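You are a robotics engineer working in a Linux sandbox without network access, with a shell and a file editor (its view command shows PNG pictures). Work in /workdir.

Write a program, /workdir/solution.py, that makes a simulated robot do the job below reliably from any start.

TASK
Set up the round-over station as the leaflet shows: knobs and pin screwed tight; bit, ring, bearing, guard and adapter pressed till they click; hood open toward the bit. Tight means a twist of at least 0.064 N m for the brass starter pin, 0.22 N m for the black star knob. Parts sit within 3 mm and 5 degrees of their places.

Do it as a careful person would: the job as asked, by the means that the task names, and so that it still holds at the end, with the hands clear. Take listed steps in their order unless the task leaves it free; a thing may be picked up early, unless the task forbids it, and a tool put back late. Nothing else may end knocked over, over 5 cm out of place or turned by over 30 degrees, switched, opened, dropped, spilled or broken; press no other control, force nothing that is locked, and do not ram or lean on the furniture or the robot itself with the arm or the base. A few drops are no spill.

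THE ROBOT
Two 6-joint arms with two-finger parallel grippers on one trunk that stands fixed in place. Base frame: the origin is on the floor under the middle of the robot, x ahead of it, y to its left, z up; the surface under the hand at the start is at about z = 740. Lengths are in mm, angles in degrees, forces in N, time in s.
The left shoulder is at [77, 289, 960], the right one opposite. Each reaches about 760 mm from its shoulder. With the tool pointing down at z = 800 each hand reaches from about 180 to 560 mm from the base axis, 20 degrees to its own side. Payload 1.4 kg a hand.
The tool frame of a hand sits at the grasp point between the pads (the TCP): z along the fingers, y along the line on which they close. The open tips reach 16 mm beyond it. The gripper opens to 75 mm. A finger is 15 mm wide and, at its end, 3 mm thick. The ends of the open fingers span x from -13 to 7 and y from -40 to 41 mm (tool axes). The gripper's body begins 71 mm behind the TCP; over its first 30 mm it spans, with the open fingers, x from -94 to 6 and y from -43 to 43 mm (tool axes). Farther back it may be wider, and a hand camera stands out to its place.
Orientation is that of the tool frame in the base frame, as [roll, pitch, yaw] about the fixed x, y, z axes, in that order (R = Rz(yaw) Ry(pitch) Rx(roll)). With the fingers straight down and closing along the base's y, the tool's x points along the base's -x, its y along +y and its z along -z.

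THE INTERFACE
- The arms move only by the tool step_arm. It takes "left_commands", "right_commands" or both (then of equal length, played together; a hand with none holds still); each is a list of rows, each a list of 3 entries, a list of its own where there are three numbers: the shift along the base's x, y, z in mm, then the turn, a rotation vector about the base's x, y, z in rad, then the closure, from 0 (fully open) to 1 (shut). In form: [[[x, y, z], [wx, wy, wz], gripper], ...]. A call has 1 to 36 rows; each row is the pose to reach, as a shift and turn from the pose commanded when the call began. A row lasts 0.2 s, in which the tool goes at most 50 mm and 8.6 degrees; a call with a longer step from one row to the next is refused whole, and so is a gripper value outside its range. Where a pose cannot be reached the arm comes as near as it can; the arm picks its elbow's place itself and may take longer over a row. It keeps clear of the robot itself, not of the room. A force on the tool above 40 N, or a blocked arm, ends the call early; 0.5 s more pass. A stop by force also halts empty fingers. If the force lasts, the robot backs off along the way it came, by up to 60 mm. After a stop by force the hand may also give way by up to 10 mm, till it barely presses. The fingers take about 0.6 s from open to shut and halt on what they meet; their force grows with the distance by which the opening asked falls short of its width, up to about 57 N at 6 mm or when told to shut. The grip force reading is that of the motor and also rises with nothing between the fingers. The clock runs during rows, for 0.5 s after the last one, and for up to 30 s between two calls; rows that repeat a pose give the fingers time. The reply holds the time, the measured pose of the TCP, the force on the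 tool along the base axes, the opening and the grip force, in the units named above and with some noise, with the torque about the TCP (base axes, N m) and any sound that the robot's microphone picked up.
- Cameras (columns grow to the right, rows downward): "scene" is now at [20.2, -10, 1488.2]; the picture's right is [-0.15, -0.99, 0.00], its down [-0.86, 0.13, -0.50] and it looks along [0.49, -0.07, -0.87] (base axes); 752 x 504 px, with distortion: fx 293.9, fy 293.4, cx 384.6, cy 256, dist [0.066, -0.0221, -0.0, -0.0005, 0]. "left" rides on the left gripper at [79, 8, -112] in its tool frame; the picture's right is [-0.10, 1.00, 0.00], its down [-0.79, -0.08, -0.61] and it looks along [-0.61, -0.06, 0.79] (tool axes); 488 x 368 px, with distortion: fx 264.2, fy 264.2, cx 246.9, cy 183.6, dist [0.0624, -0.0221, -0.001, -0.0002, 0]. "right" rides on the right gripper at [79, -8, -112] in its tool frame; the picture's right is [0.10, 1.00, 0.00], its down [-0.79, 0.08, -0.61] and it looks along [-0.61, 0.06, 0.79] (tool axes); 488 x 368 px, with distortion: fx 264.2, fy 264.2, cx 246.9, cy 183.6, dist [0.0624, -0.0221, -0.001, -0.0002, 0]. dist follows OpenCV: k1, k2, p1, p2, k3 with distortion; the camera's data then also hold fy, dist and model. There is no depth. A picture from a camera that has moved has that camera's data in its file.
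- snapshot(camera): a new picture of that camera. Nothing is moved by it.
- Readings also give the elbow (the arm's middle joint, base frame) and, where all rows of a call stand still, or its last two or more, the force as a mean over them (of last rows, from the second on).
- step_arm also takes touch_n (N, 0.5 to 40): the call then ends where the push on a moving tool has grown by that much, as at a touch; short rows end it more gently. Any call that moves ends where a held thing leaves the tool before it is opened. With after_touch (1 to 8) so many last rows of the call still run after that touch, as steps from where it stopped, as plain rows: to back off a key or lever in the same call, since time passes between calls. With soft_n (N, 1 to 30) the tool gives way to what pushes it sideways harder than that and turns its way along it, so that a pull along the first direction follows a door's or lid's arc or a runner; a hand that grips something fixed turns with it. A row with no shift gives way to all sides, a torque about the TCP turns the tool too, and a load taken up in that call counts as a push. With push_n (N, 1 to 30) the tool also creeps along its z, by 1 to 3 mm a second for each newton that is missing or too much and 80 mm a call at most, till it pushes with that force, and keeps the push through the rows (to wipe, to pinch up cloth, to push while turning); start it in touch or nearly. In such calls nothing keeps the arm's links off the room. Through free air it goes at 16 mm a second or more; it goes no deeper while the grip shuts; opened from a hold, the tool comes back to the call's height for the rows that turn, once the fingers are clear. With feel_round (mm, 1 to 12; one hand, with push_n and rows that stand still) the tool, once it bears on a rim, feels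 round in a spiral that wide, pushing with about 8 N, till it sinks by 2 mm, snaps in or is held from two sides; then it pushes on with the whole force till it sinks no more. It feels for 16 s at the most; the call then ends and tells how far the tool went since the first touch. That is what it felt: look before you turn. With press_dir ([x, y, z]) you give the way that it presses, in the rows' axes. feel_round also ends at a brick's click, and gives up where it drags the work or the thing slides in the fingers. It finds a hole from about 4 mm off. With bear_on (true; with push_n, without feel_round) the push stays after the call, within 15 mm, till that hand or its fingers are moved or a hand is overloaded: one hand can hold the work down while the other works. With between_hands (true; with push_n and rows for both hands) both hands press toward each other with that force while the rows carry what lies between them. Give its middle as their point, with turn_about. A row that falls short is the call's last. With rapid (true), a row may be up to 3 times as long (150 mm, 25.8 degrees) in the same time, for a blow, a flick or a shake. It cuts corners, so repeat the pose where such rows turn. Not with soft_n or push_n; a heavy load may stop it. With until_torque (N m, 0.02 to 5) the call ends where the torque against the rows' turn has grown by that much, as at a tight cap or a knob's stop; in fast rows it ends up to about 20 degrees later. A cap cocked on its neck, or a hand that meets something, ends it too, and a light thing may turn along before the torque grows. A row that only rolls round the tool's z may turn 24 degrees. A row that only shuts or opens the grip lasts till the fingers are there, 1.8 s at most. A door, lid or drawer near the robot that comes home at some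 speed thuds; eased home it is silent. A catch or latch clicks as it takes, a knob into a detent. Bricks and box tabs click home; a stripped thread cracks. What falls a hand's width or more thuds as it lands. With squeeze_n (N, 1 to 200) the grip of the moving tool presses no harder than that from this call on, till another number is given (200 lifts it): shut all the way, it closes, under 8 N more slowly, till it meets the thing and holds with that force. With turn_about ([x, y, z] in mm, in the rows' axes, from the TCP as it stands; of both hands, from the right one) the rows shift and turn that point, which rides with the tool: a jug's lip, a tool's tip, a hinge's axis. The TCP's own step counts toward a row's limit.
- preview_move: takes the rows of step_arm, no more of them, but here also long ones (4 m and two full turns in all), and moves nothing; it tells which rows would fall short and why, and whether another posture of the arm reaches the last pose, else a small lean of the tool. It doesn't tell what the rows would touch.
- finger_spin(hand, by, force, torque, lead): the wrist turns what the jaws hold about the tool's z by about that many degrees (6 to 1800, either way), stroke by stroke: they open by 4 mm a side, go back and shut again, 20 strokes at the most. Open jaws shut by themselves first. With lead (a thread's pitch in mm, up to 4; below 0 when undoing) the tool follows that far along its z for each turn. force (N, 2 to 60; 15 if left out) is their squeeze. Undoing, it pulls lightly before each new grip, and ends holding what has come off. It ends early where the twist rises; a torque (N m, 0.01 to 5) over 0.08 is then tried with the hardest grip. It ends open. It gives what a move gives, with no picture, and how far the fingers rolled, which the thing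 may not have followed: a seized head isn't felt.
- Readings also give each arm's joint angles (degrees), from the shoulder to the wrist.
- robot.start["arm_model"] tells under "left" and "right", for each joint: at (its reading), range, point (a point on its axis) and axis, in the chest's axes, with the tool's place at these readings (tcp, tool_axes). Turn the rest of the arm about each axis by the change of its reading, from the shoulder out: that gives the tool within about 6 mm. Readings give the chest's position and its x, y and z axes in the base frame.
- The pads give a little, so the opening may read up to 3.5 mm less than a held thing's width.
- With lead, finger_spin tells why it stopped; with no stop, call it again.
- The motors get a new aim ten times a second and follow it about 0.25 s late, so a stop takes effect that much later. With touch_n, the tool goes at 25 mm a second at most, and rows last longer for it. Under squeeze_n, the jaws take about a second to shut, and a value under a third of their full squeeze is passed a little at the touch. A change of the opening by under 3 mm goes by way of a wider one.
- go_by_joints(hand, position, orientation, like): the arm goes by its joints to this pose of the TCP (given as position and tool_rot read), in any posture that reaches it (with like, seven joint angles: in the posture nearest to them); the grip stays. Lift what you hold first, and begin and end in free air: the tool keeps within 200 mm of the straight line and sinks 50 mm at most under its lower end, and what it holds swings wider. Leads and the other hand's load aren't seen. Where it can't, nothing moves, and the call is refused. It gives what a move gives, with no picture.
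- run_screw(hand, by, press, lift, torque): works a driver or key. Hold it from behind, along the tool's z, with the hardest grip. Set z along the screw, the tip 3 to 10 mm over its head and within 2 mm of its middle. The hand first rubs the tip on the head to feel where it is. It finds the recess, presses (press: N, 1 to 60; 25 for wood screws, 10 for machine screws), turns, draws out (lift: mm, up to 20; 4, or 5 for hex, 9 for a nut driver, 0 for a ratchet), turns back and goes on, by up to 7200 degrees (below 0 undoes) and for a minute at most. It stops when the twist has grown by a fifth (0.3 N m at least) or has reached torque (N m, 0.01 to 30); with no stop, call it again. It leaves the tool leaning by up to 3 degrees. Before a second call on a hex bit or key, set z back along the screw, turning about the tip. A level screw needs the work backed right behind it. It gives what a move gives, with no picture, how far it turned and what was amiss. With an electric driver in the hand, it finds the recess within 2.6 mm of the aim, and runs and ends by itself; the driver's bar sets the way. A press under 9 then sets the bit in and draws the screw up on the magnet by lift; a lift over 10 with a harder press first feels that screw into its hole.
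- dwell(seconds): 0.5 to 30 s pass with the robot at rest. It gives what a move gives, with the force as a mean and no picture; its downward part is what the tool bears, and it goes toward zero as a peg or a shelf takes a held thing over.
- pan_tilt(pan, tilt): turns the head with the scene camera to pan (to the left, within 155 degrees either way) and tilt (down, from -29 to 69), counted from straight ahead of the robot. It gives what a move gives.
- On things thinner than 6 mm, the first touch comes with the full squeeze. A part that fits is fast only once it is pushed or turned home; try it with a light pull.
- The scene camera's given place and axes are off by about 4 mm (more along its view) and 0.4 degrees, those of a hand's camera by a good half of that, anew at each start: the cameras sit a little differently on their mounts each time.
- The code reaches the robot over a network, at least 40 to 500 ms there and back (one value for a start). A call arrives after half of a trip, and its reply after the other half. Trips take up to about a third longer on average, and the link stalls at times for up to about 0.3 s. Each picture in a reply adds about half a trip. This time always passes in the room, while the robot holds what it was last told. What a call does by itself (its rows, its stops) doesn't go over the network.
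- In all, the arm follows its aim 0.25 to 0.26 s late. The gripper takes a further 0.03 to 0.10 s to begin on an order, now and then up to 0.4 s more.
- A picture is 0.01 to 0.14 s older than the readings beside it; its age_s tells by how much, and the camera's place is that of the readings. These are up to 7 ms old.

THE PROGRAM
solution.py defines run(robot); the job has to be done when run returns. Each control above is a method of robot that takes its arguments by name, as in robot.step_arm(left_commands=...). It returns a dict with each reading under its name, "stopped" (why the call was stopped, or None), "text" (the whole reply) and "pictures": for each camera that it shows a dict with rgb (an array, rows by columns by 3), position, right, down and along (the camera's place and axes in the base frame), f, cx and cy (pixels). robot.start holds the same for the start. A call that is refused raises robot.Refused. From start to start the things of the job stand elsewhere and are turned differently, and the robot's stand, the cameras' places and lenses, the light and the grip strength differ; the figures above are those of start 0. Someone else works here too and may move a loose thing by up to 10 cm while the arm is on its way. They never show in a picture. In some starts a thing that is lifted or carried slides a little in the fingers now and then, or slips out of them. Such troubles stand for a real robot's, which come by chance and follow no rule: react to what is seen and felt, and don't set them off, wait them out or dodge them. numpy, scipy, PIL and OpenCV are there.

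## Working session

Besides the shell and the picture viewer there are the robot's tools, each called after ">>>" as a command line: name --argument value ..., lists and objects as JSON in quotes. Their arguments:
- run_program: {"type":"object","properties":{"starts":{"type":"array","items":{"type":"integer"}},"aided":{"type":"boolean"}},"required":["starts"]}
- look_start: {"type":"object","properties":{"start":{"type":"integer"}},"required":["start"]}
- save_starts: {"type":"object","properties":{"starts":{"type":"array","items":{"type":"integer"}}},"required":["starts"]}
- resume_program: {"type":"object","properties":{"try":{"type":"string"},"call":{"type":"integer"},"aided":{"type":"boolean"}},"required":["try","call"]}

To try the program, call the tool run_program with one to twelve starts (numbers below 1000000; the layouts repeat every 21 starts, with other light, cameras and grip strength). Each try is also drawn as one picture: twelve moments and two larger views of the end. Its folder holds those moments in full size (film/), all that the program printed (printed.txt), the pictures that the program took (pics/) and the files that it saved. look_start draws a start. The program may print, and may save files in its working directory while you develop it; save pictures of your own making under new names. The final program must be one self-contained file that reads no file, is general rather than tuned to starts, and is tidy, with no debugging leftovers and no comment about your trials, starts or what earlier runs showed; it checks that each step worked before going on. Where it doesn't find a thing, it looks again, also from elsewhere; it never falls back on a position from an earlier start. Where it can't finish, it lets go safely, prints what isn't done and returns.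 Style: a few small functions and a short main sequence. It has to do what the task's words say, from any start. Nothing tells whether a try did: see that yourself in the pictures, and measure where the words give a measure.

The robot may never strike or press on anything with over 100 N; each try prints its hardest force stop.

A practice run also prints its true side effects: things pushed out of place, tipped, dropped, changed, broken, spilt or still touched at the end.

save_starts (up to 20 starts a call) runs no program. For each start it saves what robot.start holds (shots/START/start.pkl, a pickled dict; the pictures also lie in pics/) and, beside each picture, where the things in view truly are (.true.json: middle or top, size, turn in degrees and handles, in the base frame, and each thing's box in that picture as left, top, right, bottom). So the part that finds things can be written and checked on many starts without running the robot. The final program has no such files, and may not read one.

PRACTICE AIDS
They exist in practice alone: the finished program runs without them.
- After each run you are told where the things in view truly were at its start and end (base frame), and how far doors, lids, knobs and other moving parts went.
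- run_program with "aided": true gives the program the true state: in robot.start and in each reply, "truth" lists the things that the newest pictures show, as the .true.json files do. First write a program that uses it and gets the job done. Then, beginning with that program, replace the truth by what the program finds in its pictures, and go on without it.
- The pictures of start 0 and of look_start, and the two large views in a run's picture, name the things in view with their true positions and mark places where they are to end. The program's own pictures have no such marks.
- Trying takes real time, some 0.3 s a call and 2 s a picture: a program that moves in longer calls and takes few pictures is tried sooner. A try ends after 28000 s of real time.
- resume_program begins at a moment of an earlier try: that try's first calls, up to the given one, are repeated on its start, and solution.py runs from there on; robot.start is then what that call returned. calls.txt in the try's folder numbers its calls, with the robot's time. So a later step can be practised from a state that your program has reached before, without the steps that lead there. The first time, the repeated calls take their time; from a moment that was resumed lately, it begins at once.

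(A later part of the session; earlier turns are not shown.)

>>> run_program --starts '[129,130,131,132,133,134,135,136,137,139,140,142]' --aided true

```text
start 129: the program ran to its end; ended at 2514 s after 757 calls; force stops 0; side effects: none; picture: runs/026_start129/film.png
truly, at the start (base frame, mm): aluminium fence middle [543.0, -368.0, 769.0], turned 2.0 degrees; grey dust hood middle [363.0, -249.0, 767.0], turned -65.0 degrees; yellow featherboard middle [614.0, 259.0, 786.0], turned -110.0 degrees; yellow featherboard middle [585.0, 182.0, 786.0], turned -110.0 degrees; yellow round-over bit middle [438.0, 331.0, 769.0], turned -110.0 degrees; red insert ring middle [546.0, 283.0, 769.0], turned -110.0 degrees; guide bearing middle [405.0, 241.0, 767.0], turned -110.0 degrees; brass starter pin middle [422.0, 286.0, 769.0], turned -110.0 degrees; orange bit guard middle [520.0, 207.0, 777.0], turned -110.0 degrees; blue hose adapter middle [626.0, -182.0, 762.0], turned -63.0 degrees; black star knob middle [486.0, 305.0, 786.0], turned -110.0 degrees; black star knob middle [459.0, 230.0, 786.0], turned -110.0 degrees; red slat middle [513.0, 440.0, 760.0], turned 0.0 degrees; cream slat middle [513.0, 473.0, 760.0], turned 0.0 degrees; brown slat middle [513.0, 407.0, 760.0], turned 0.0 degrees; brown slat middle [513.0, 506.0, 760.0], turned 0.0 degrees
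truly, at the end (base frame, mm): aluminium fence middle [492.0, -30.0, 809.0], turned -90.0 degrees; grey dust hood middle [496.0, -29.0, 807.0], turned -90.0 degrees; yellow featherboard middle [454.0, 62.0, 830.0], turned -90.0 degrees; yellow featherboard middle [650.0, 142.0, 753.0], turned -96.0 degrees; yellow round-over bit middle [440.0, -30.0, 771.0], turned -125.0 degrees; red insert ring middle [440.0, -30.0, 776.0], turned -127.0 degrees; guide bearing middle [440.0, -30.0, 791.0], turned -104.0 degrees; brass starter pin middle [390.0, -95.0, 791.0], turned 175.0 degrees; orange bit guard middle [436.0, -30.0, 829.0], turned -90.0 degrees; blue hose adapter middle [496.0, -29.0, 839.0], turned -51.0 degrees; black star knob middle [508.0, 70.0, 814.0], turned -130.0 degrees; black star knob middle [508.0, -130.0, 814.0], turned -13.0 degrees; red slat middle [513.0, 440.0, 760.0], turned 0.0 degrees; brown slat middle [513.0, 407.0, 760.0], turned 0.0 degrees; cream slat middle [513.0, 473.0, 760.0], turned 0.0 degrees; brown slat middle [513.0, 506.0, 760.0], turned 0.0 degrees
Trouble: test drop of the right knob.
Trouble: test drop of the right featherboard.
Trouble: no grip brings the right featherboard to its place.
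Trouble: no grip brings the right featherboard to its place.
Trouble: no grip brings the right featherboard to its place.
GAVE UP the right featherboard could not be mounted
Trouble: the guard does not sit fast in its place.
The station is set up.

start 130: the program ran to its end; ended at 3916 s after 1287 calls; force stops 0; side effects: none; picture: runs/026_start130/film.png
truly, at the start (base frame, mm): aluminium fence middle [522.0, -370.0, 769.0], turned 0.0 degrees; grey dust hood middle [327.0, -206.0, 767.0], turned -77.0 degrees; yellow featherboard middle [626.0, 277.0, 786.0], turned -87.0 degrees; yellow featherboard middle [630.0, 195.0, 786.0], turned -87.0 degrees; yellow round-over bit middle [437.0, 276.0, 769.0], turned -87.0 degrees; red insert ring middle [555.0, 273.0, 769.0], turned -87.0 degrees; guide bearing middle [441.0, 180.0, 767.0], turned -87.0 degrees; brass starter pin middle [439.0, 228.0, 769.0], turned -87.0 degrees; orange bit guard middle [560.0, 193.0, 777.0], turned -87.0 degrees; blue hose adapter middle [527.0, -276.0, 762.0], turned -72.0 degrees; black star knob middle [491.0, 270.0, 786.0], turned -87.0 degrees; black star knob middle [495.0, 190.0, 786.0], turned -87.0 degrees; red slat middle [513.0, 440.0, 760.0], turned 0.0 degrees; brown slat middle [513.0, 407.0, 760.0], turned 0.0 degrees; cream slat middle [513.0, 473.0, 760.0], turned 0.0 degrees; brown slat middle [513.0, 506.0, 760.0], turned 0.0 degrees
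truly, at the end (base frame, mm): aluminium fence middle [493.0, -30.0, 809.0], turned -90.0 degrees; grey dust hood middle [496.0, -30.0, 807.0], turned -90.0 degrees; yellow featherboard middle [455.0, 63.0, 830.0], turned -90.0 degrees; yellow featherboard middle [454.0, -121.0, 830.0], turned -91.0 degrees; yellow round-over bit middle [440.0, -30.0, 771.0], turned -113.0 degrees; red insert ring middle [440.0, -30.0, 776.0], turned -114.0 degrees; guide bearing middle [440.0, -30.0, 791.0], turned 59.0 degrees; brass starter pin middle [390.0, -95.0, 791.0], turned -126.0 degrees; orange bit guard middle [437.0, -29.0, 829.0], turned -90.0 degrees; blue hose adapter middle [606.0, -65.0, 760.0], turned -62.0 degrees; black star knob middle [508.0, 70.0, 814.0], turned -117.0 degrees; black star knob middle [508.0, -130.0, 814.0], turned -142.0 degrees; red slat middle [513.0, 440.0, 760.0], turned 0.0 degrees; cream slat middle [513.0, 473.0, 760.0], turned 0.0 degrees; brown slat middle [513.0, 407.0, 760.0], turned 0.0 degrees; brown slat middle [513.0, 506.0, 760.0], turned 0.0 degrees
Trouble: test drop of the bearing.
Trouble: the fingers missed the bearing.
Trouble: the bearing does not go in.
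Trouble: the fingers met something beside the bearing.
Trouble: the bearing does not go in.
Trouble: the bearing does not sit fast in its place.
Trouble: the bearing does not sit fast in its place.
Trouble: the bearing does not sit fast in its place.
Trouble: the bearing does not sit fast in its place.
Trouble: the bearing does not sit fast in its place.
Trouble: the bearing does not sit fast in its place.
Trouble: the bearing does not sit fast in its place.
GAVE UP the bearing could not be mounted
Trouble: test drop of the adapter.
Trouble: no grip brings the adapter to its place.
Trouble: no grip brings the adapter to its place.
Trouble: no grip brings the adapter to its place.
GAVE UP the adapter could not be mounted
The station is set up.

start 131: the program ran to its end; ended at 2050 s after 647 calls; force stops 0; side effects: none; picture: runs/026_start131/film.png
truly, at the start (base frame, mm): aluminium fence middle [394.0, -364.0, 769.0], turned -1.0 degrees; grey dust hood middle [343.0, -217.0, 767.0], turned -114.0 degrees; yellow featherboard middle [529.0, 282.0, 786.0], turned -81.0 degrees; yellow featherboard middle [542.0, 201.0, 786.0], turned -81.0 degrees; yellow round-over bit middle [341.0, 259.0, 769.0], turned -81.0 degrees; red insert ring middle [459.0, 270.0, 769.0], turned -81.0 degrees; guide bearing middle [356.0, 165.0, 767.0], turned -81.0 degrees; brass starter pin middle [348.0, 212.0, 769.0], turned -81.0 degrees; orange bit guard middle [472.0, 191.0, 777.0], turned -81.0 degrees; blue hose adapter middle [586.0, -214.0, 762.0], turned -120.0 degrees; black star knob middle [395.0, 260.0, 786.0], turned -81.0 degrees; black star knob middle [408.0, 181.0, 786.0], turned -81.0 degrees; red slat middle [513.0, 440.0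, 760.0], turned 0.0 degrees; brown slat middle [513.0, 407.0, 760.0], turned 0.0 degrees; cream slat middle [513.0, 473.0, 760.0], turned 0.0 degrees; brown slat middle [513.0, 506.0, 760.0], turned 0.0 degrees
truly, at the end (base frame, mm): aluminium fence middle [493.0, -30.0, 809.0], turned -90.0 degrees; grey dust hood middle [497.0, -30.0, 807.0], turned -90.0 degrees; yellow featherboard middle [455.0, 62.0, 830.0], turned -90.0 degrees; yellow featherboard middle [382.0, -175.0, 793.0], turned -121.0 degrees; yellow round-over bit middle [440.0, -30.0, 771.0], turned -113.0 degrees; red insert ring middle [440.0, -30.0, 776.0], turned -114.0 degrees; guide bearing middle [440.0, -30.0, 791.0], turned -79.0 degrees; brass starter pin middle [390.0, -95.0, 791.0], turned -103.0 degrees; orange bit guard middle [437.0, -30.0, 829.0], turned -90.0 degrees; blue hose adapter middle [497.0, -30.0, 839.0], turned -96.0 degrees; black star knob middle [508.0, 70.0, 814.0], turned -106.0 degrees; black star knob middle [508.0, -130.0, 814.0], turned -131.0 degrees; red slat middle [513.0, 440.0, 760.0], turned 0.0 degrees; cream slat middle [513.0, 473.0, 760.0], turned 0.0 degrees; brown slat middle [513.0, 407.0, 760.0], turned 0.0 degrees; brown slat middle [513.0, 506.0, 760.0], turned 0.0 degrees
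Trouble: test drop of the fence.
Trouble: the hood is not where it should be.
Trouble: test drop of the right featherboard.
Trouble: no grip brings the right featherboard to its place.
Trouble: no grip brings the right featherboard to its place.
Trouble: no grip brings the right featherboard to its place.
GAVE UP the right featherboard could not be mounted
The station is set up.

start 132: the program ran to its end; ended at 1996 s after 562 calls; force stops 0; side effects: none; picture: runs/026_start132/film.png
truly, at the start (base frame, mm): aluminium fence middle [490.0, -395.0, 769.0], turned -3.0 degrees; grey dust hood middle [372.0, -245.0, 767.0], turned -92.0 degrees; yellow featherboard middle [634.0, 223.0, 786.0], turned -96.0 degrees; yellow featherboard middle [626.0, 141.0, 786.0], turned -96.0 degrees; yellow round-over bit middle [447.0, 249.0, 769.0], turned -96.0 degrees; red insert ring middle [563.0, 229.0, 769.0], turned -96.0 degrees; guide bearing middle [437.0, 154.0, 767.0], turned -96.0 degrees; brass starter pin middle [442.0, 201.0, 769.0], turned -96.0 degrees; orange bit guard middle [556.0, 149.0, 777.0], turned -96.0 degrees; blue hose adapter middle [515.0, -254.0, 762.0], turned -69.0 degrees; black star knob middle [500.0, 236.0, 786.0], turned -96.0 degrees; black star knob middle [491.0, 156.0, 786.0], turned -96.0 degrees; cream slat middle [563.0, 423.0, 760.0], turned 0.0 degrees; brown slat middle [563.0, 456.0, 760.0], turned 0.0 degrees; red slat middle [563.0, 390.0, 760.0], turned 0.0 degrees; red slat middle [563.0, 489.0, 760.0], turned 0.0 degrees
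truly, at the end (base frame, mm): aluminium fence middle [498.0, -400.0, 782.0], turned -12.0 degrees; grey dust hood middle [360.0, -117.0, 767.0], turned -19.0 degrees; yellow featherboard middle [634.0, 223.0, 786.0], turned -96.0 degrees; yellow featherboard middle [626.0, 141.0, 786.0], turned -96.0 degrees; yellow round-over bit middle [490.0, -80.0, 771.0], turned -173.0 degrees; red insert ring middle [490.0, -80.0, 776.0], turned -113.0 degrees; guide bearing middle [490.0, -80.0, 791.0], turned -125.0 degrees; brass starter pin middle [440.0, -145.0, 791.0], turned -126.0 degrees; orange bit guard middle [557.0, 149.0, 777.0], turned -95.0 degrees; blue hose adapter middle [515.0, -254.0, 762.0], turned -69.0 degrees; black star knob middle [558.0, 20.0, 814.0], turned 80.0 degrees; black star knob middle [558.0, -180.0, 814.0], turned -133.0 degrees; brown slat middle [563.0, 456.0, 760.0], turned 0.0 degrees; cream slat middle [563.0, 423.0, 760.0], turned 0.0 degrees; red slat middle [563.0, 489.0, 760.0], turned 0.0 degrees; red slat middle [563.0, 390.0, 760.0], turned 0.0 degrees
Trouble: test drop of the bit.
Trouble: test drop of the fence.
Trouble: no grip brings the fence to its place.
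Trouble: no grip brings the fence to its place.
Trouble: no grip brings the fence to its place.
GAVE UP the fence could not be mounted
Trouble: the left knob is not where it should be.
Trouble: the fingers met something beside the left knob.
Trouble: the fingers met something beside the left knob.
Trouble: the fingers met something beside the left knob.
Trouble: the left knob does not sit fast in its place.
The station is set up.

start 133: the program ran to its end; ended at 1995 s after 724 calls; force stops 0; side effects: none; picture: runs/026_start133/film.png
truly, at the start (base frame, mm): aluminium fence middle [447.0, -455.0, 769.0], turned 2.0 degrees; grey dust hood middle [284.0, -233.0, 767.0], turned -82.0 degrees; yellow featherboard middle [573.0, 216.0, 786.0], turned -88.0 degrees; yellow featherboard middle [576.0, 134.0, 786.0], turned -88.0 degrees; yellow round-over bit middle [384.0, 216.0, 769.0], turned -88.0 degrees; red insert ring middle [502.0, 212.0, 769.0], turned -88.0 degrees; guide bearing middle [387.0, 120.0, 767.0], turned -88.0 degrees; brass starter pin middle [385.0, 168.0, 769.0], turned -88.0 degrees; orange bit guard middle [506.0, 132.0, 777.0], turned -88.0 degrees; black star knob middle [438.0, 210.0, 786.0], turned -88.0 degrees; black star knob middle [441.0, 130.0, 786.0], turned -88.0 degrees; brown slat middle [513.0, 406.0, 760.0], turned 0.0 degrees; cream slat middle [513.0, 373.0, 760.0], turned 0.0 degrees; red slat middle [513.0, 439.0, 760.0], turned 0.0 degrees; red slat middle [513.0, 340.0, 760.0], turned 0.0 degrees; cream slat middle [513.0, 472.0, 760.0], turned 0.0 degrees
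truly, at the end (base frame, mm): aluminium fence middle [492.0, -130.0, 809.0], turned -90.0 degrees; grey dust hood middle [497.0, -130.0, 807.0], turned -90.0 degrees; yellow featherboard middle [454.0, -38.0, 830.0], turned -90.0 degrees; yellow featherboard middle [454.0, -222.0, 830.0], turned -90.0 degrees; yellow round-over bit middle [440.0, -130.0, 771.0], turned -125.0 degrees; red insert ring middle [440.0, -130.0, 776.0], turned -126.0 degrees; guide bearing middle [440.0, -130.0, 791.0], turned -124.0 degrees; brass starter pin middle [390.0, -195.0, 791.0], turned -114.0 degrees; orange bit guard middle [436.0, -130.0, 829.0], turned -90.0 degrees; blue hose adapter middle [496.0, -130.0, 839.0], turned -45.0 degrees; black star knob middle [508.0, -30.0, 814.0], turned -108.0 degrees; black star knob middle [508.0, -230.0, 814.0], turned -157.0 degrees; red slat middle [513.0, 439.0, 760.0], turned 0.0 degrees; brown slat middle [513.0, 406.0, 760.0], turned 0.0 degrees; cream slat middle [513.0, 472.0, 760.0], turned 0.0 degrees; cream slat middle [513.0, 373.0, 760.0], turned 0.0 degrees
Trouble: test drop of the bearing.
Trouble: test drop of the left knob.
The station is set up.

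start 134: the program ran to its end; ended at 2040 s after 641 calls; force stops 0; side effects: none; picture: runs/026_start134/film.png
truly, at the start (base frame, mm): aluminium fence middle [440.0, -359.0, 769.0], turned -4.0 degrees; grey dust hood middle [334.0, -231.0, 767.0], turned -82.0 degrees; yellow featherboard middle [495.0, 251.0, 786.0], turned -88.0 degrees; yellow featherboard middle [497.0, 169.0, 786.0], turned -88.0 degrees; yellow round-over bit middle [305.0, 252.0, 769.0], turned -88.0 degrees; red insert ring middle [424.0, 248.0, 769.0], turned -88.0 degrees; guide bearing middle [308.0, 156.0, 767.0], turned -88.0 degrees; brass starter pin middle [307.0, 204.0, 769.0], turned -88.0 degrees; orange bit guard middle [427.0, 168.0, 777.0], turned -88.0 degrees; blue hose adapter middle [486.0, -213.0, 762.0], turned -90.0 degrees; black star knob middle [360.0, 246.0, 786.0], turned -88.0 degrees; black star knob middle [362.0, 166.0, 786.0], turned -88.0 degrees; red slat middle [513.0, 440.0, 760.0], turned 0.0 degrees; brown slat middle [513.0, 407.0, 760.0], turned 0.0 degrees; cream slat middle [513.0, 473.0, 760.0], turned 0.0 degrees; brown slat middle [513.0, 506.0, 760.0], turned 0.0 degrees
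truly, at the end (base frame, mm): aluminium fence middle [257.0, -314.0, 769.0], turned -53.0 degrees; grey dust hood middle [329.0, -223.0, 767.0], turned -83.0 degrees; yellow featherboard middle [495.0, 251.0, 786.0], turned -88.0 degrees; yellow featherboard middle [497.0, 169.0, 786.0], turned -88.0 degrees; yellow round-over bit middle [440.0, -30.0, 771.0], turned -31.0 degrees; red insert ring middle [440.0, -30.0, 776.0], turned -125.0 degrees; guide bearing middle [440.0, -30.0, 791.0], turned -42.0 degrees; brass starter pin middle [390.0, -95.0, 791.0], turned 59.0 degrees; orange bit guard middle [427.0, 168.0, 777.0], turned -88.0 degrees; blue hose adapter middle [486.0, -213.0, 762.0], turned -90.0 degrees; black star knob middle [508.0, 70.0, 814.0], turned -50.0 degrees; black star knob middle [508.0, -130.0, 814.0], turned -119.0 degrees; red slat middle [513.0, 440.0, 760.0], turned 0.0 degrees; brown slat middle [513.0, 407.0, 760.0], turned 0.0 degrees; cream slat middle [513.0, 473.0, 760.0], turned 0.0 degrees; brown slat middle [513.0, 506.0, 760.0], turned 0.0 degrees
Trouble: test drop of the pin.
Trouble: the fingers met something beside the pin.
Trouble: the fingers met something beside the pin.
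Trouble: the fingers met something beside the pin.
Trouble: the pin is not where it should be.
Trouble: the fence slid in the fingers.
Trouble: the fence slid in the fingers.
Trouble: the right hand stopped on its way: out of reach.
Trouble: the right hand stopped on its way: out of reach.
Trouble: the right hand stopped on its way: out of reach.
GAVE UP the fence could not be mounted
The station is set up.

start 135: the program ran to its end; ended at 2483 s after 950 calls; force stops 0; side effects: none; picture: runs/026_start135/film.png
truly, at the start (base frame, mm): aluminium fence middle [502.0, -358.0, 769.0], turned 2.0 degrees; grey dust hood middle [340.0, -217.0, 767.0], turned -111.0 degrees; yellow featherboard middle [526.0, 248.0, 786.0], turned -93.0 degrees; yellow featherboard middle [522.0, 166.0, 786.0], turned -93.0 degrees; yellow round-over bit middle [338.0, 267.0, 769.0], turned -93.0 degrees; red insert ring middle [455.0, 252.0, 769.0], turned -93.0 degrees; guide bearing middle [332.0, 171.0, 767.0], turned -93.0 degrees; brass starter pin middle [335.0, 219.0, 769.0], turned -93.0 degrees; orange bit guard middle [452.0, 172.0, 777.0], turned -93.0 degrees; blue hose adapter middle [520.0, -243.0, 762.0], turned -92.0 degrees; black star knob middle [391.0, 255.0, 786.0], turned -93.0 degrees; black star knob middle [386.0, 176.0, 786.0], turned -93.0 degrees; red slat middle [513.0, 440.0, 760.0], turned 0.0 degrees; brown slat middle [513.0, 407.0, 760.0], turned 0.0 degrees; cream slat middle [513.0, 473.0, 760.0], turned 0.0 degrees; brown slat middle [513.0, 506.0, 760.0], turned 0.0 degrees
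truly, at the end (base frame, mm): aluminium fence middle [493.0, -30.0, 809.0], turned -90.0 degrees; grey dust hood middle [497.0, -30.0, 807.0], turned -90.0 degrees; yellow featherboard middle [267.0, 51.0, 753.0], turned 178.0 degrees; yellow featherboard middle [455.0, -122.0, 830.0], turned -90.0 degrees; yellow round-over bit middle [440.0, -30.0, 771.0], turned -31.0 degrees; red insert ring middle [440.0, -30.0, 776.0], turned -126.0 degrees; guide bearing middle [440.0, -30.0, 791.0], turned -39.0 degrees; brass starter pin middle [390.0, -95.0, 791.0], turned 162.0 degrees; orange bit guard middle [437.0, -29.0, 829.0], turned -91.0 degrees; blue hose adapter middle [497.0, -30.0, 839.0], turned -81.0 degrees; black star knob middle [508.0, 70.0, 814.0], turned -154.0 degrees; black star knob middle [508.0, -130.0, 814.0], turned -156.0 degrees; red slat middle [513.0, 440.0, 760.0], turned 0.0 degrees; cream slat middle [513.0, 473.0, 760.0], turned 0.0 degrees; brown slat middle [513.0, 407.0, 760.0], turned 0.0 degrees; brown slat middle [513.0, 506.0, 760.0], turned 0.0 degrees
Trouble: the bearing slipped out of the fingers.
Trouble: test drop of the left knob.
Trouble: test drop of the left featherboard.
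Trouble: the left featherboard does not go in.
Trouble: no grip brings the left featherboard to its place.
Trouble: no grip brings the left featherboard to its place.
Trouble: no grip brings the left featherboard to its place.
GAVE UP the left featherboard could not be mounted
The station is set up.

start 136: the program ran to its end; ended at 2262 s after 730 calls; force stops 0; side effects: none; picture: runs/026_start136/film.png
truly, at the start (base frame, mm): aluminium fence middle [469.0, -353.0, 769.0], turned -4.0 degrees; grey dust hood middle [325.0, -217.0, 767.0], turned -82.0 degrees; yellow featherboard middle [585.0, 295.0, 786.0], turned -84.0 degrees; yellow featherboard middle [594.0, 213.0, 786.0], turned -84.0 degrees; yellow round-over bit middle [396.0, 283.0, 769.0], turned -84.0 degrees; red insert ring middle [514.0, 287.0, 769.0], turned -84.0 degrees; guide bearing middle [406.0, 187.0, 767.0], turned -84.0 degrees; brass starter pin middle [401.0, 235.0, 769.0], turned -84.0 degrees; orange bit guard middle [524.0, 207.0, 777.0], turned -84.0 degrees; blue hose adapter middle [542.0, -208.0, 762.0], turned -107.0 degrees; black star knob middle [451.0, 280.0, 786.0], turned -84.0 degrees; black star knob middle [459.0, 201.0, 786.0], turned -84.0 degrees; red slat middle [513.0, 440.0, 760.0], turned 0.0 degrees; brown slat middle [513.0, 407.0, 760.0], turned 0.0 degrees; cream slat middle [513.0, 473.0, 760.0], turned 0.0 degrees; brown slat middle [513.0, 506.0, 760.0], turned 0.0 degrees
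truly, at the end (base frame, mm): aluminium fence middle [493.0, -30.0, 809.0], turned -90.0 degrees; grey dust hood middle [497.0, -29.0, 807.0], turned 90.0 degrees; yellow featherboard middle [472.0, 156.0, 770.0], turned 96.0 degrees; yellow featherboard middle [455.0, -122.0, 830.0], turned -90.0 degrees; yellow round-over bit middle [440.0, -30.0, 771.0], turned 25.0 degrees; red insert ring middle [440.0, -30.0, 776.0], turned -114.0 degrees; guide bearing middle [440.0, -30.0, 791.0], turned -118.0 degrees; brass starter pin middle [390.0, -95.0, 791.0], turned -112.0 degrees; orange bit guard middle [437.0, -30.0, 829.0], turned -90.0 degrees; blue hose adapter middle [497.0, -29.0, 839.0], turned -157.0 degrees; black star knob middle [508.0, 70.0, 814.0], turned -119.0 degrees; black star knob middle [508.0, -130.0, 814.0], turned -142.0 degrees; red slat middle [513.0, 440.0, 760.0], turned 0.0 degrees; cream slat middle [513.0, 473.0, 760.0], turned 0.0 degrees; brown slat middle [513.0, 407.0, 760.0], turned 0.0 degrees; brown slat middle [513.0, 506.0, 760.0], turned 0.0 degrees
Trouble: test drop of the bit.
Trouble: test drop of the left featherboard.
Trouble: no grip brings the left featherboard to its place.
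Trouble: no grip brings the left featherboard to its place.
Trouble: no grip brings the left featherboard to its place.
GAVE UP the left featherboard could not be mounted
Trouble: the guard is not where it should be.
The station is set up.

start 137: the program ran to its end; ended at 2078 s after 728 calls; force stops 0; side effects: none; picture: runs/026_start137/film.png
truly, at the start (base frame, mm): aluminium fence middle [459.0, -352.0, 769.0], turned -5.0 degrees; grey dust hood middle [304.0, -208.0, 767.0], turned -70.0 degrees; yellow featherboard middle [525.0, 276.0, 786.0], turned -102.0 degrees; yellow featherboard middle [507.0, 196.0, 786.0], turned -102.0 degrees; yellow round-over bit middle [341.0, 324.0, 769.0], turned -102.0 degrees; red insert ring middle [455.0, 290.0, 769.0], turned -102.0 degrees; guide bearing middle [321.0, 230.0, 767.0], turned -102.0 degrees; brass starter pin middle [331.0, 277.0, 769.0], turned -102.0 degrees; orange bit guard middle [439.0, 212.0, 777.0], turned -102.0 degrees; blue hose adapter middle [541.0, -230.0, 762.0], turned -69.0 degrees; black star knob middle [392.0, 304.0, 786.0], turned -102.0 degrees; black star knob middle [375.0, 226.0, 786.0], turned -102.0 degrees; drilled bit holder middle [425.0, 256.0, 763.0], turned -102.0 degrees
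truly, at the end (base frame, mm): aluminium fence middle [492.0, -30.0, 809.0], turned -90.0 degrees; grey dust hood middle [497.0, -30.0, 807.0], turned 90.0 degrees; yellow featherboard middle [454.0, 62.0, 830.0], turned -90.0 degrees; yellow featherboard middle [454.0, -122.0, 830.0], turned -90.0 degrees; yellow round-over bit middle [440.0, -30.0, 771.0], turned -113.0 degrees; red insert ring middle [440.0, -30.0, 776.0], turned -126.0 degrees; guide bearing middle [440.0, -30.0, 791.0], turned -18.0 degrees; brass starter pin middle [390.0, -95.0, 791.0], turned -78.0 degrees; orange bit guard middle [436.0, -30.0, 829.0], turned -90.0 degrees; blue hose adapter middle [497.0, -30.0, 839.0], turned -87.0 degrees; black star knob middle [508.0, 70.0, 814.0], turned -132.0 degrees; black star knob middle [508.0, -130.0, 814.0], turned -155.0 degrees; red slat middle [513.0, 440.0, 760.0], turned 0.0 degrees; cream slat middle [513.0, 473.0, 760.0], turned 0.0 degrees; brown slat middle [513.0, 407.0, 760.0], turned 0.0 degrees; brown slat middle [513.0, 506.0, 760.0], turned 0.0 degrees
Trouble: test drop of the hood.
Trouble: test drop of the adapter.
The station is set up.

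start 139: the program ran to its end; ended at 4096 s after 922 calls; force stops 0; side effects: none; picture: runs/026_start139/film.png
truly, at the start (base frame, mm): aluminium fence middle [407.0, -376.0, 769.0], turned 0.0 degrees; grey dust hood middle [356.0, -246.0, 767.0], turned -117.0 degrees; yellow featherboard middle [573.0, 320.0, 786.0], turned -81.0 degrees; yellow featherboard middle [586.0, 239.0, 786.0], turned -81.0 degrees; yellow round-over bit middle [384.0, 297.0, 769.0], turned -81.0 degrees; red insert ring middle [502.0, 308.0, 769.0], turned -81.0 degrees; guide bearing middle [400.0, 202.0, 767.0], turned -81.0 degrees; brass starter pin middle [392.0, 250.0, 769.0], turned -81.0 degrees; orange bit guard middle [516.0, 229.0, 777.0], turned -81.0 degrees; blue hose adapter middle [509.0, -253.0, 762.0], turned -113.0 degrees; black star knob middle [439.0, 298.0, 786.0], turned -81.0 degrees; black star knob middle [452.0, 219.0, 786.0], turned -81.0 degrees; drilled bit holder middle [487.0, 265.0, 763.0], turned -81.0 degrees; brown slat middle [513.0, 407.0, 760.0], turned 0.0 degrees; red slat middle [513.0, 440.0, 760.0], turned 0.0 degrees; leaflet middle [727.0, -103.0, 873.0], turned -79.0 degrees
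truly, at the end (base frame, mm): aluminium fence middle [493.0, -30.0, 809.0], turned -90.0 degrees; grey dust hood middle [497.0, -30.0, 807.0], turned -90.0 degrees; yellow featherboard middle [455.0, 62.0, 830.0], turned -90.0 degrees; yellow featherboard middle [592.0, -10.0, 771.0], turned -90.0 degrees; yellow round-over bit middle [440.0, -30.0, 771.0], turned -113.0 degrees; red insert ring middle [440.0, -30.0, 776.0], turned -115.0 degrees; guide bearing middle [440.0, -30.0, 791.0], turned -125.0 degrees; brass starter pin middle [390.0, -95.0, 791.0], turned -113.0 degrees; orange bit guard middle [437.0, -30.0, 829.0], turned -90.0 degrees; blue hose adapter middle [497.0, -30.0, 839.0], turned -77.0 degrees; black star knob middle [508.0, 70.0, 814.0], turned -118.0 degrees; black star knob middle [508.0, -130.0, 814.0], turned -133.0 degrees; red slat middle [513.0, 440.0, 760.0], turned 0.0 degrees; cream slat middle [513.0, 473.0, 760.0], turned 0.0 degrees; brown slat middle [513.0, 407.0, 760.0], turned 0.0 degrees; brown slat middle [513.0, 506.0, 760.0], turned 0.0 degrees
Trouble: the bearing does not sit fast in its place.
Trouble: test drop of the hood.
Trouble: the hood slid in the fingers.
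Trouble: the adapter is not where it should be.
Trouble: test drop of the right featherboard.
GAVE UP the right featherboard could not be mounted
The station is set up.

start 140: the program ran to its end; ended at 2877 s after 867 calls; force stops 0; side effects: none; picture: runs/026_start140/film.png
truly, at the start (base frame, mm): aluminium fence middle [491.0, -344.0, 769.0], turned -2.0 degrees; grey dust hood middle [392.0, -221.0, 767.0], turned -122.0 degrees; yellow featherboard middle [628.0, 291.0, 786.0], turned -90.0 degrees; yellow featherboard middle [628.0, 209.0, 786.0], turned -90.0 degrees; yellow round-over bit middle [438.0, 298.0, 769.0], turned -90.0 degrees; red insert ring middle [556.0, 290.0, 769.0], turned -90.0 degrees; guide bearing middle [438.0, 202.0, 767.0], turned -90.0 degrees; brass starter pin middle [438.0, 250.0, 769.0], turned -90.0 degrees; orange bit guard middle [558.0, 210.0, 777.0], turned -90.0 degrees; blue hose adapter middle [502.0, -243.0, 762.0], turned -80.0 degrees; black star knob middle [492.0, 290.0, 786.0], turned -90.0 degrees; black star knob middle [492.0, 210.0, 786.0], turned -90.0 degrees; red slat middle [513.0, 440.0, 760.0], turned 0.0 degrees; brown slat middle [513.0, 407.0, 760.0], turned 0.0 degrees; cream slat middle [513.0, 473.0, 760.0], turned 0.0 degrees; brown slat middle [513.0, 506.0, 760.0], turned 0.0 degrees
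truly, at the end (base frame, mm): aluminium fence middle [493.0, -30.0, 809.0], turned -90.0 degrees; grey dust hood middle [497.0, -30.0, 807.0], turned -90.0 degrees; yellow featherboard middle [594.0, 265.0, 776.0], turned -74.0 degrees; yellow featherboard middle [455.0, -122.0, 830.0], turned -90.0 degrees; yellow round-over bit middle [440.0, -30.0, 771.0], turned -114.0 degrees; red insert ring middle [440.0, -30.0, 776.0], turned -126.0 degrees; guide bearing middle [440.0, -30.0, 791.0], turned -91.0 degrees; brass starter pin middle [390.0, -95.0, 791.0], turned -113.0 degrees; orange bit guard middle [437.0, -30.0, 829.0], turned -90.0 degrees; blue hose adapter middle [497.0, -30.0, 839.0], turned -70.0 degrees; black star knob middle [508.0, 70.0, 814.0], turned -119.0 degrees; black star knob middle [508.0, -130.0, 814.0], turned 96.0 degrees; red slat middle [513.0, 440.0, 760.0], turned 0.0 degrees; cream slat middle [513.0, 473.0, 760.0], turned 0.0 degrees; brown slat middle [513.0, 407.0, 760.0], turned 0.0 degrees; brown slat middle [513.0, 506.0, 760.0], turned 0.0 degrees
Trouble: the fingers met something beside the ring.
Trouble: the ring does not go in.
Trouble: test drop of the hood.
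Trouble: the fingers met something beside the hood.
Trouble: test drop of the left featherboard.
Trouble: no grip brings the left featherboard to its place.
Trouble: no grip brings the left featherboard to its place.
Trouble: no grip brings the left featherboard to its place.
GAVE UP the left featherboard could not be mounted
Trouble: the guard is not where it should be.
The station is set up.

start 142: the program ran to its end; ended at 2717 s after 1039 calls; force stops 0; side effects: none; picture: runs/026_start142/film.png
truly, at the start (base frame, mm): aluminium fence middle [524.0, -419.0, 769.0], turned 7.0 degrees; grey dust hood middle [339.0, -236.0, 767.0], turned -55.0 degrees; yellow featherboard middle [546.0, 201.0, 786.0], turned -112.0 degrees; yellow featherboard middle [516.0, 125.0, 786.0], turned -112.0 degrees; yellow round-over bit middle [373.0, 278.0, 769.0], turned -112.0 degrees; red insert ring middle [480.0, 227.0, 769.0], turned -112.0 degrees; guide bearing middle [337.0, 189.0, 767.0], turned -112.0 degrees; brass starter pin middle [355.0, 234.0, 769.0], turned -112.0 degrees; orange bit guard middle [451.0, 152.0, 777.0], turned -112.0 degrees; blue hose adapter middle [639.0, -262.0, 762.0], turned -99.0 degrees; black star knob middle [420.0, 251.0, 786.0], turned -112.0 degrees; black star knob middle [390.0, 176.0, 786.0], turned -112.0 degrees; drilled bit holder middle [444.0, 198.0, 763.0], turned -112.0 degrees
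truly, at the end (base frame, mm): aluminium fence middle [543.0, -80.0, 809.0], turned -90.0 degrees; grey dust hood middle [547.0, -80.0, 807.0], turned -90.0 degrees; yellow featherboard middle [505.0, 12.0, 830.0], turned -91.0 degrees; yellow featherboard middle [505.0, -171.0, 830.0], turned -90.0 degrees; yellow round-over bit middle [490.0, -80.0, 771.0], turned -91.0 degrees; red insert ring middle [490.0, -80.0, 776.0], turned -162.0 degrees; guide bearing middle [490.0, -80.0, 791.0], turned -151.0 degrees; brass starter pin middle [440.0, -145.0, 791.0], turned -171.0 degrees; orange bit guard middle [487.0, -79.0, 829.0], turned -91.0 degrees; blue hose adapter middle [547.0, -80.0, 839.0], turned -87.0 degrees; black star knob middle [558.0, 20.0, 814.0], turned -145.0 degrees; black star knob middle [558.0, -180.0, 814.0], turned 125.0 degrees; brown slat middle [563.0, 456.0, 760.0], turned 0.0 degrees; cream slat middle [563.0, 423.0, 760.0], turned 0.0 degrees; red slat middle [563.0, 489.0, 760.0], turned 0.0 degrees; red slat middle [563.0, 390.0, 760.0], turned 0.0 degrees
Trouble: the ring does not go in.
Trouble: test drop of the right knob.
Trouble: test drop of the hood.
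The station is set up.
```

```bash
cd /workdir; ls; ls dev src; wc -l src/*; cat /tmp/l2.txt | head -60
```

```text
dev
pics
runs
shots
solution.py
src
start0
dev:
a.py
att.py
ba1.py
ba2.pkl
ba2.py
base.py
bitset.py
build.py
c_ad.py
c_bit.py
c_fb.py
c_hood.py
c_knob.py
c_pin.py
c_ring.py
c_ring2.py
c_ring3.py
cal.py
cam.py
col.py
core.py
d1.py
debug.py
e1.py
e2.py
e3.py
e4.py
e5.py
e6.py
e6h.py
e7.py
e8.py
e9.py
ed.py
exp2.py
exp3.py
exp4.py
fb.py
fing.pkl
fing.py
fing2.py
geo.py
h.py
ins.py
kin.py
lag.py
lay.py
lay2.py
lay3.py
lib.py
mkd.sh
mkset.py
mont.py
moved.py
mv.py
oor.py
ov.py
pre.py
scr.py
se.py
sheet.py
show.py
slid.py
so.py
src_v1
src_v2
src_v3
src_v4
src_v5
src_v6
survey.py
t1.py
t2.py
t3.py
t4.py
t5.py
t6.py
tr.py
zo.py

src:
s1_shapes.py
s2_kin.py
s3_world.py
s4_motion.py
s5_plan.py
s6_job.py
  315 src/s1_shapes.py
   70 src/s2_kin.py
  529 src/s3_world.py
  203 src/s4_motion.py
  165 src/s5_plan.py
  472 src/s6_job.py
 1754 total
guard 0 [0.3, 0.0, -1.0] X(8:456,147,777 y10) X(12:448,45,779 y61) X(0:438,235,757 y-177) X(5:454,211,757 y-109) X(2:522,152,777 y-101) 15s
guard 1 [-0.3, 0.0, 0.9] 0+29 1+40 1+40 1+25 0+45 3s
guard 2 [-0.0, 0.0, -1.0] X(8:453,171,777 y-21) X(12:471,13,779 y108) X(0:441,183,757 y155) X(8:403,112,779 y-98) X(0:431,198,757 y-42) 50s
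guard 3 [-1.0, 0.0, 0.0] 0T0+59 0T0+55 X(8:409,55,779 y83) 0T0+59 0T0+55 29s
guard 4 [0.0, 1.0, -0.0] 1H0+19 X(12:558,259,777 y-21) X(2:474,24,779 y83) 1H0+19 1H0+40 40s
guard 5 [0.0, -1.0, -0.0] X(8:406,170,757 y-17) X(12:558,259,777 y-21) 1+40 X(8:421,-12,779 y-108) 1-29 22s
right featherboard 0 [1.0, 0.0, 0.0] X(8:395,51,779 y-127) X(12:618,154,779 y112) X(1:426,-318,739 y112) X(5:558,105,779 y30) X(5:376,92,779 y16) 23s
right featherboard 1 [-0.8, 0.0, 0.5] 0+40 0+40 X(2:624,16,779 y30) X(2:647,100,739 y-25) X(2:559,-33,785 y8) 19s
right featherboard 2 [0.0, -1.0, 0.0] 1-55 X(12:472,118,779 y-127) X(5:532,174,757 y60) 1-50 X(2:617,-80,779 y-27) 21s
right featherboard 3 [0.0, 1.0, 0.0] 1T1T1F1+29 1T1T1+45 X(12:484,-57,779 y170) X(0:551,81,779 y165) X(12:618,154,779 y112) 43s
fence 0 [0.0, 0.0, 1.0] 0+35 X(12:541,-83,779 y-169) X(0:552,-151,779 y140) X(0:529,-310,739 y61) 0+10 1s
fence 1 [1.0, 0.0, 0.0] X(8:547,-24,779 y15) X(12:541,-83,779 y-169) X(0:534,-104,779 y-41) X(0:475,-46,779 y54) X(8:545,-101,779 y103) 3s
fence 2 [-0.6, 0.0, -0.8] X(8:547,-24,779 y15) X(12:601,55,779 y-149) X(2:505,-150,779 y-158) X(5:489,-112,779 y163) X(1:525,-105,779 y153) 3s
bearing 0 [0.0, 0.0, 1.0] 0+14 0+19 0+20 0+10 0+19 5s
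bearing 1 [-1.0, 0.1, 0.0] 0-45 0T0+54 0-39 0T0+59 0T0+55 12s
ring 0 [0.0, 0.0, 1.0] 0+24 0+20 0+25 0+19 0+19 6s
hood 0 [-1.0, 0.0, 0.0] 0+50 0+50 0T0+19 X(12:592,-37,779 y-64) 0+40 121s
hood 1 [0.0, 0.0, 1.0] 0+19 0T0+29 0+19 0T0+29 0+19 134s
hood 2 [-0.8, -0.1, -0.6] 1T0+50 1T0+50 1T0+45 1T0+55 1T0+50 140s
hood 3 [-0.0, 0.0, -1.0] 1T0+55 1T0+50 1T0T0+14 2T0T0+29 1T0+50 179s
hood 4 [0.0, 1.0, 0.0] 0T0T0+25 0T0T0+29 0T0+19 0T0T0+29 0T0T0+5 147s
hood 5 [0.0, -1.0, 0.0] 0T0+14 0T0+35 0T0+14 X(12:449,-155,739 y61) 0T0+14 80s
hood 6 [0.0, -0.8, -0.6] 2T0T0+19 2T0T0+35 2T0T0+19 2T0T0+29 2T2T0T0+10 146s
```

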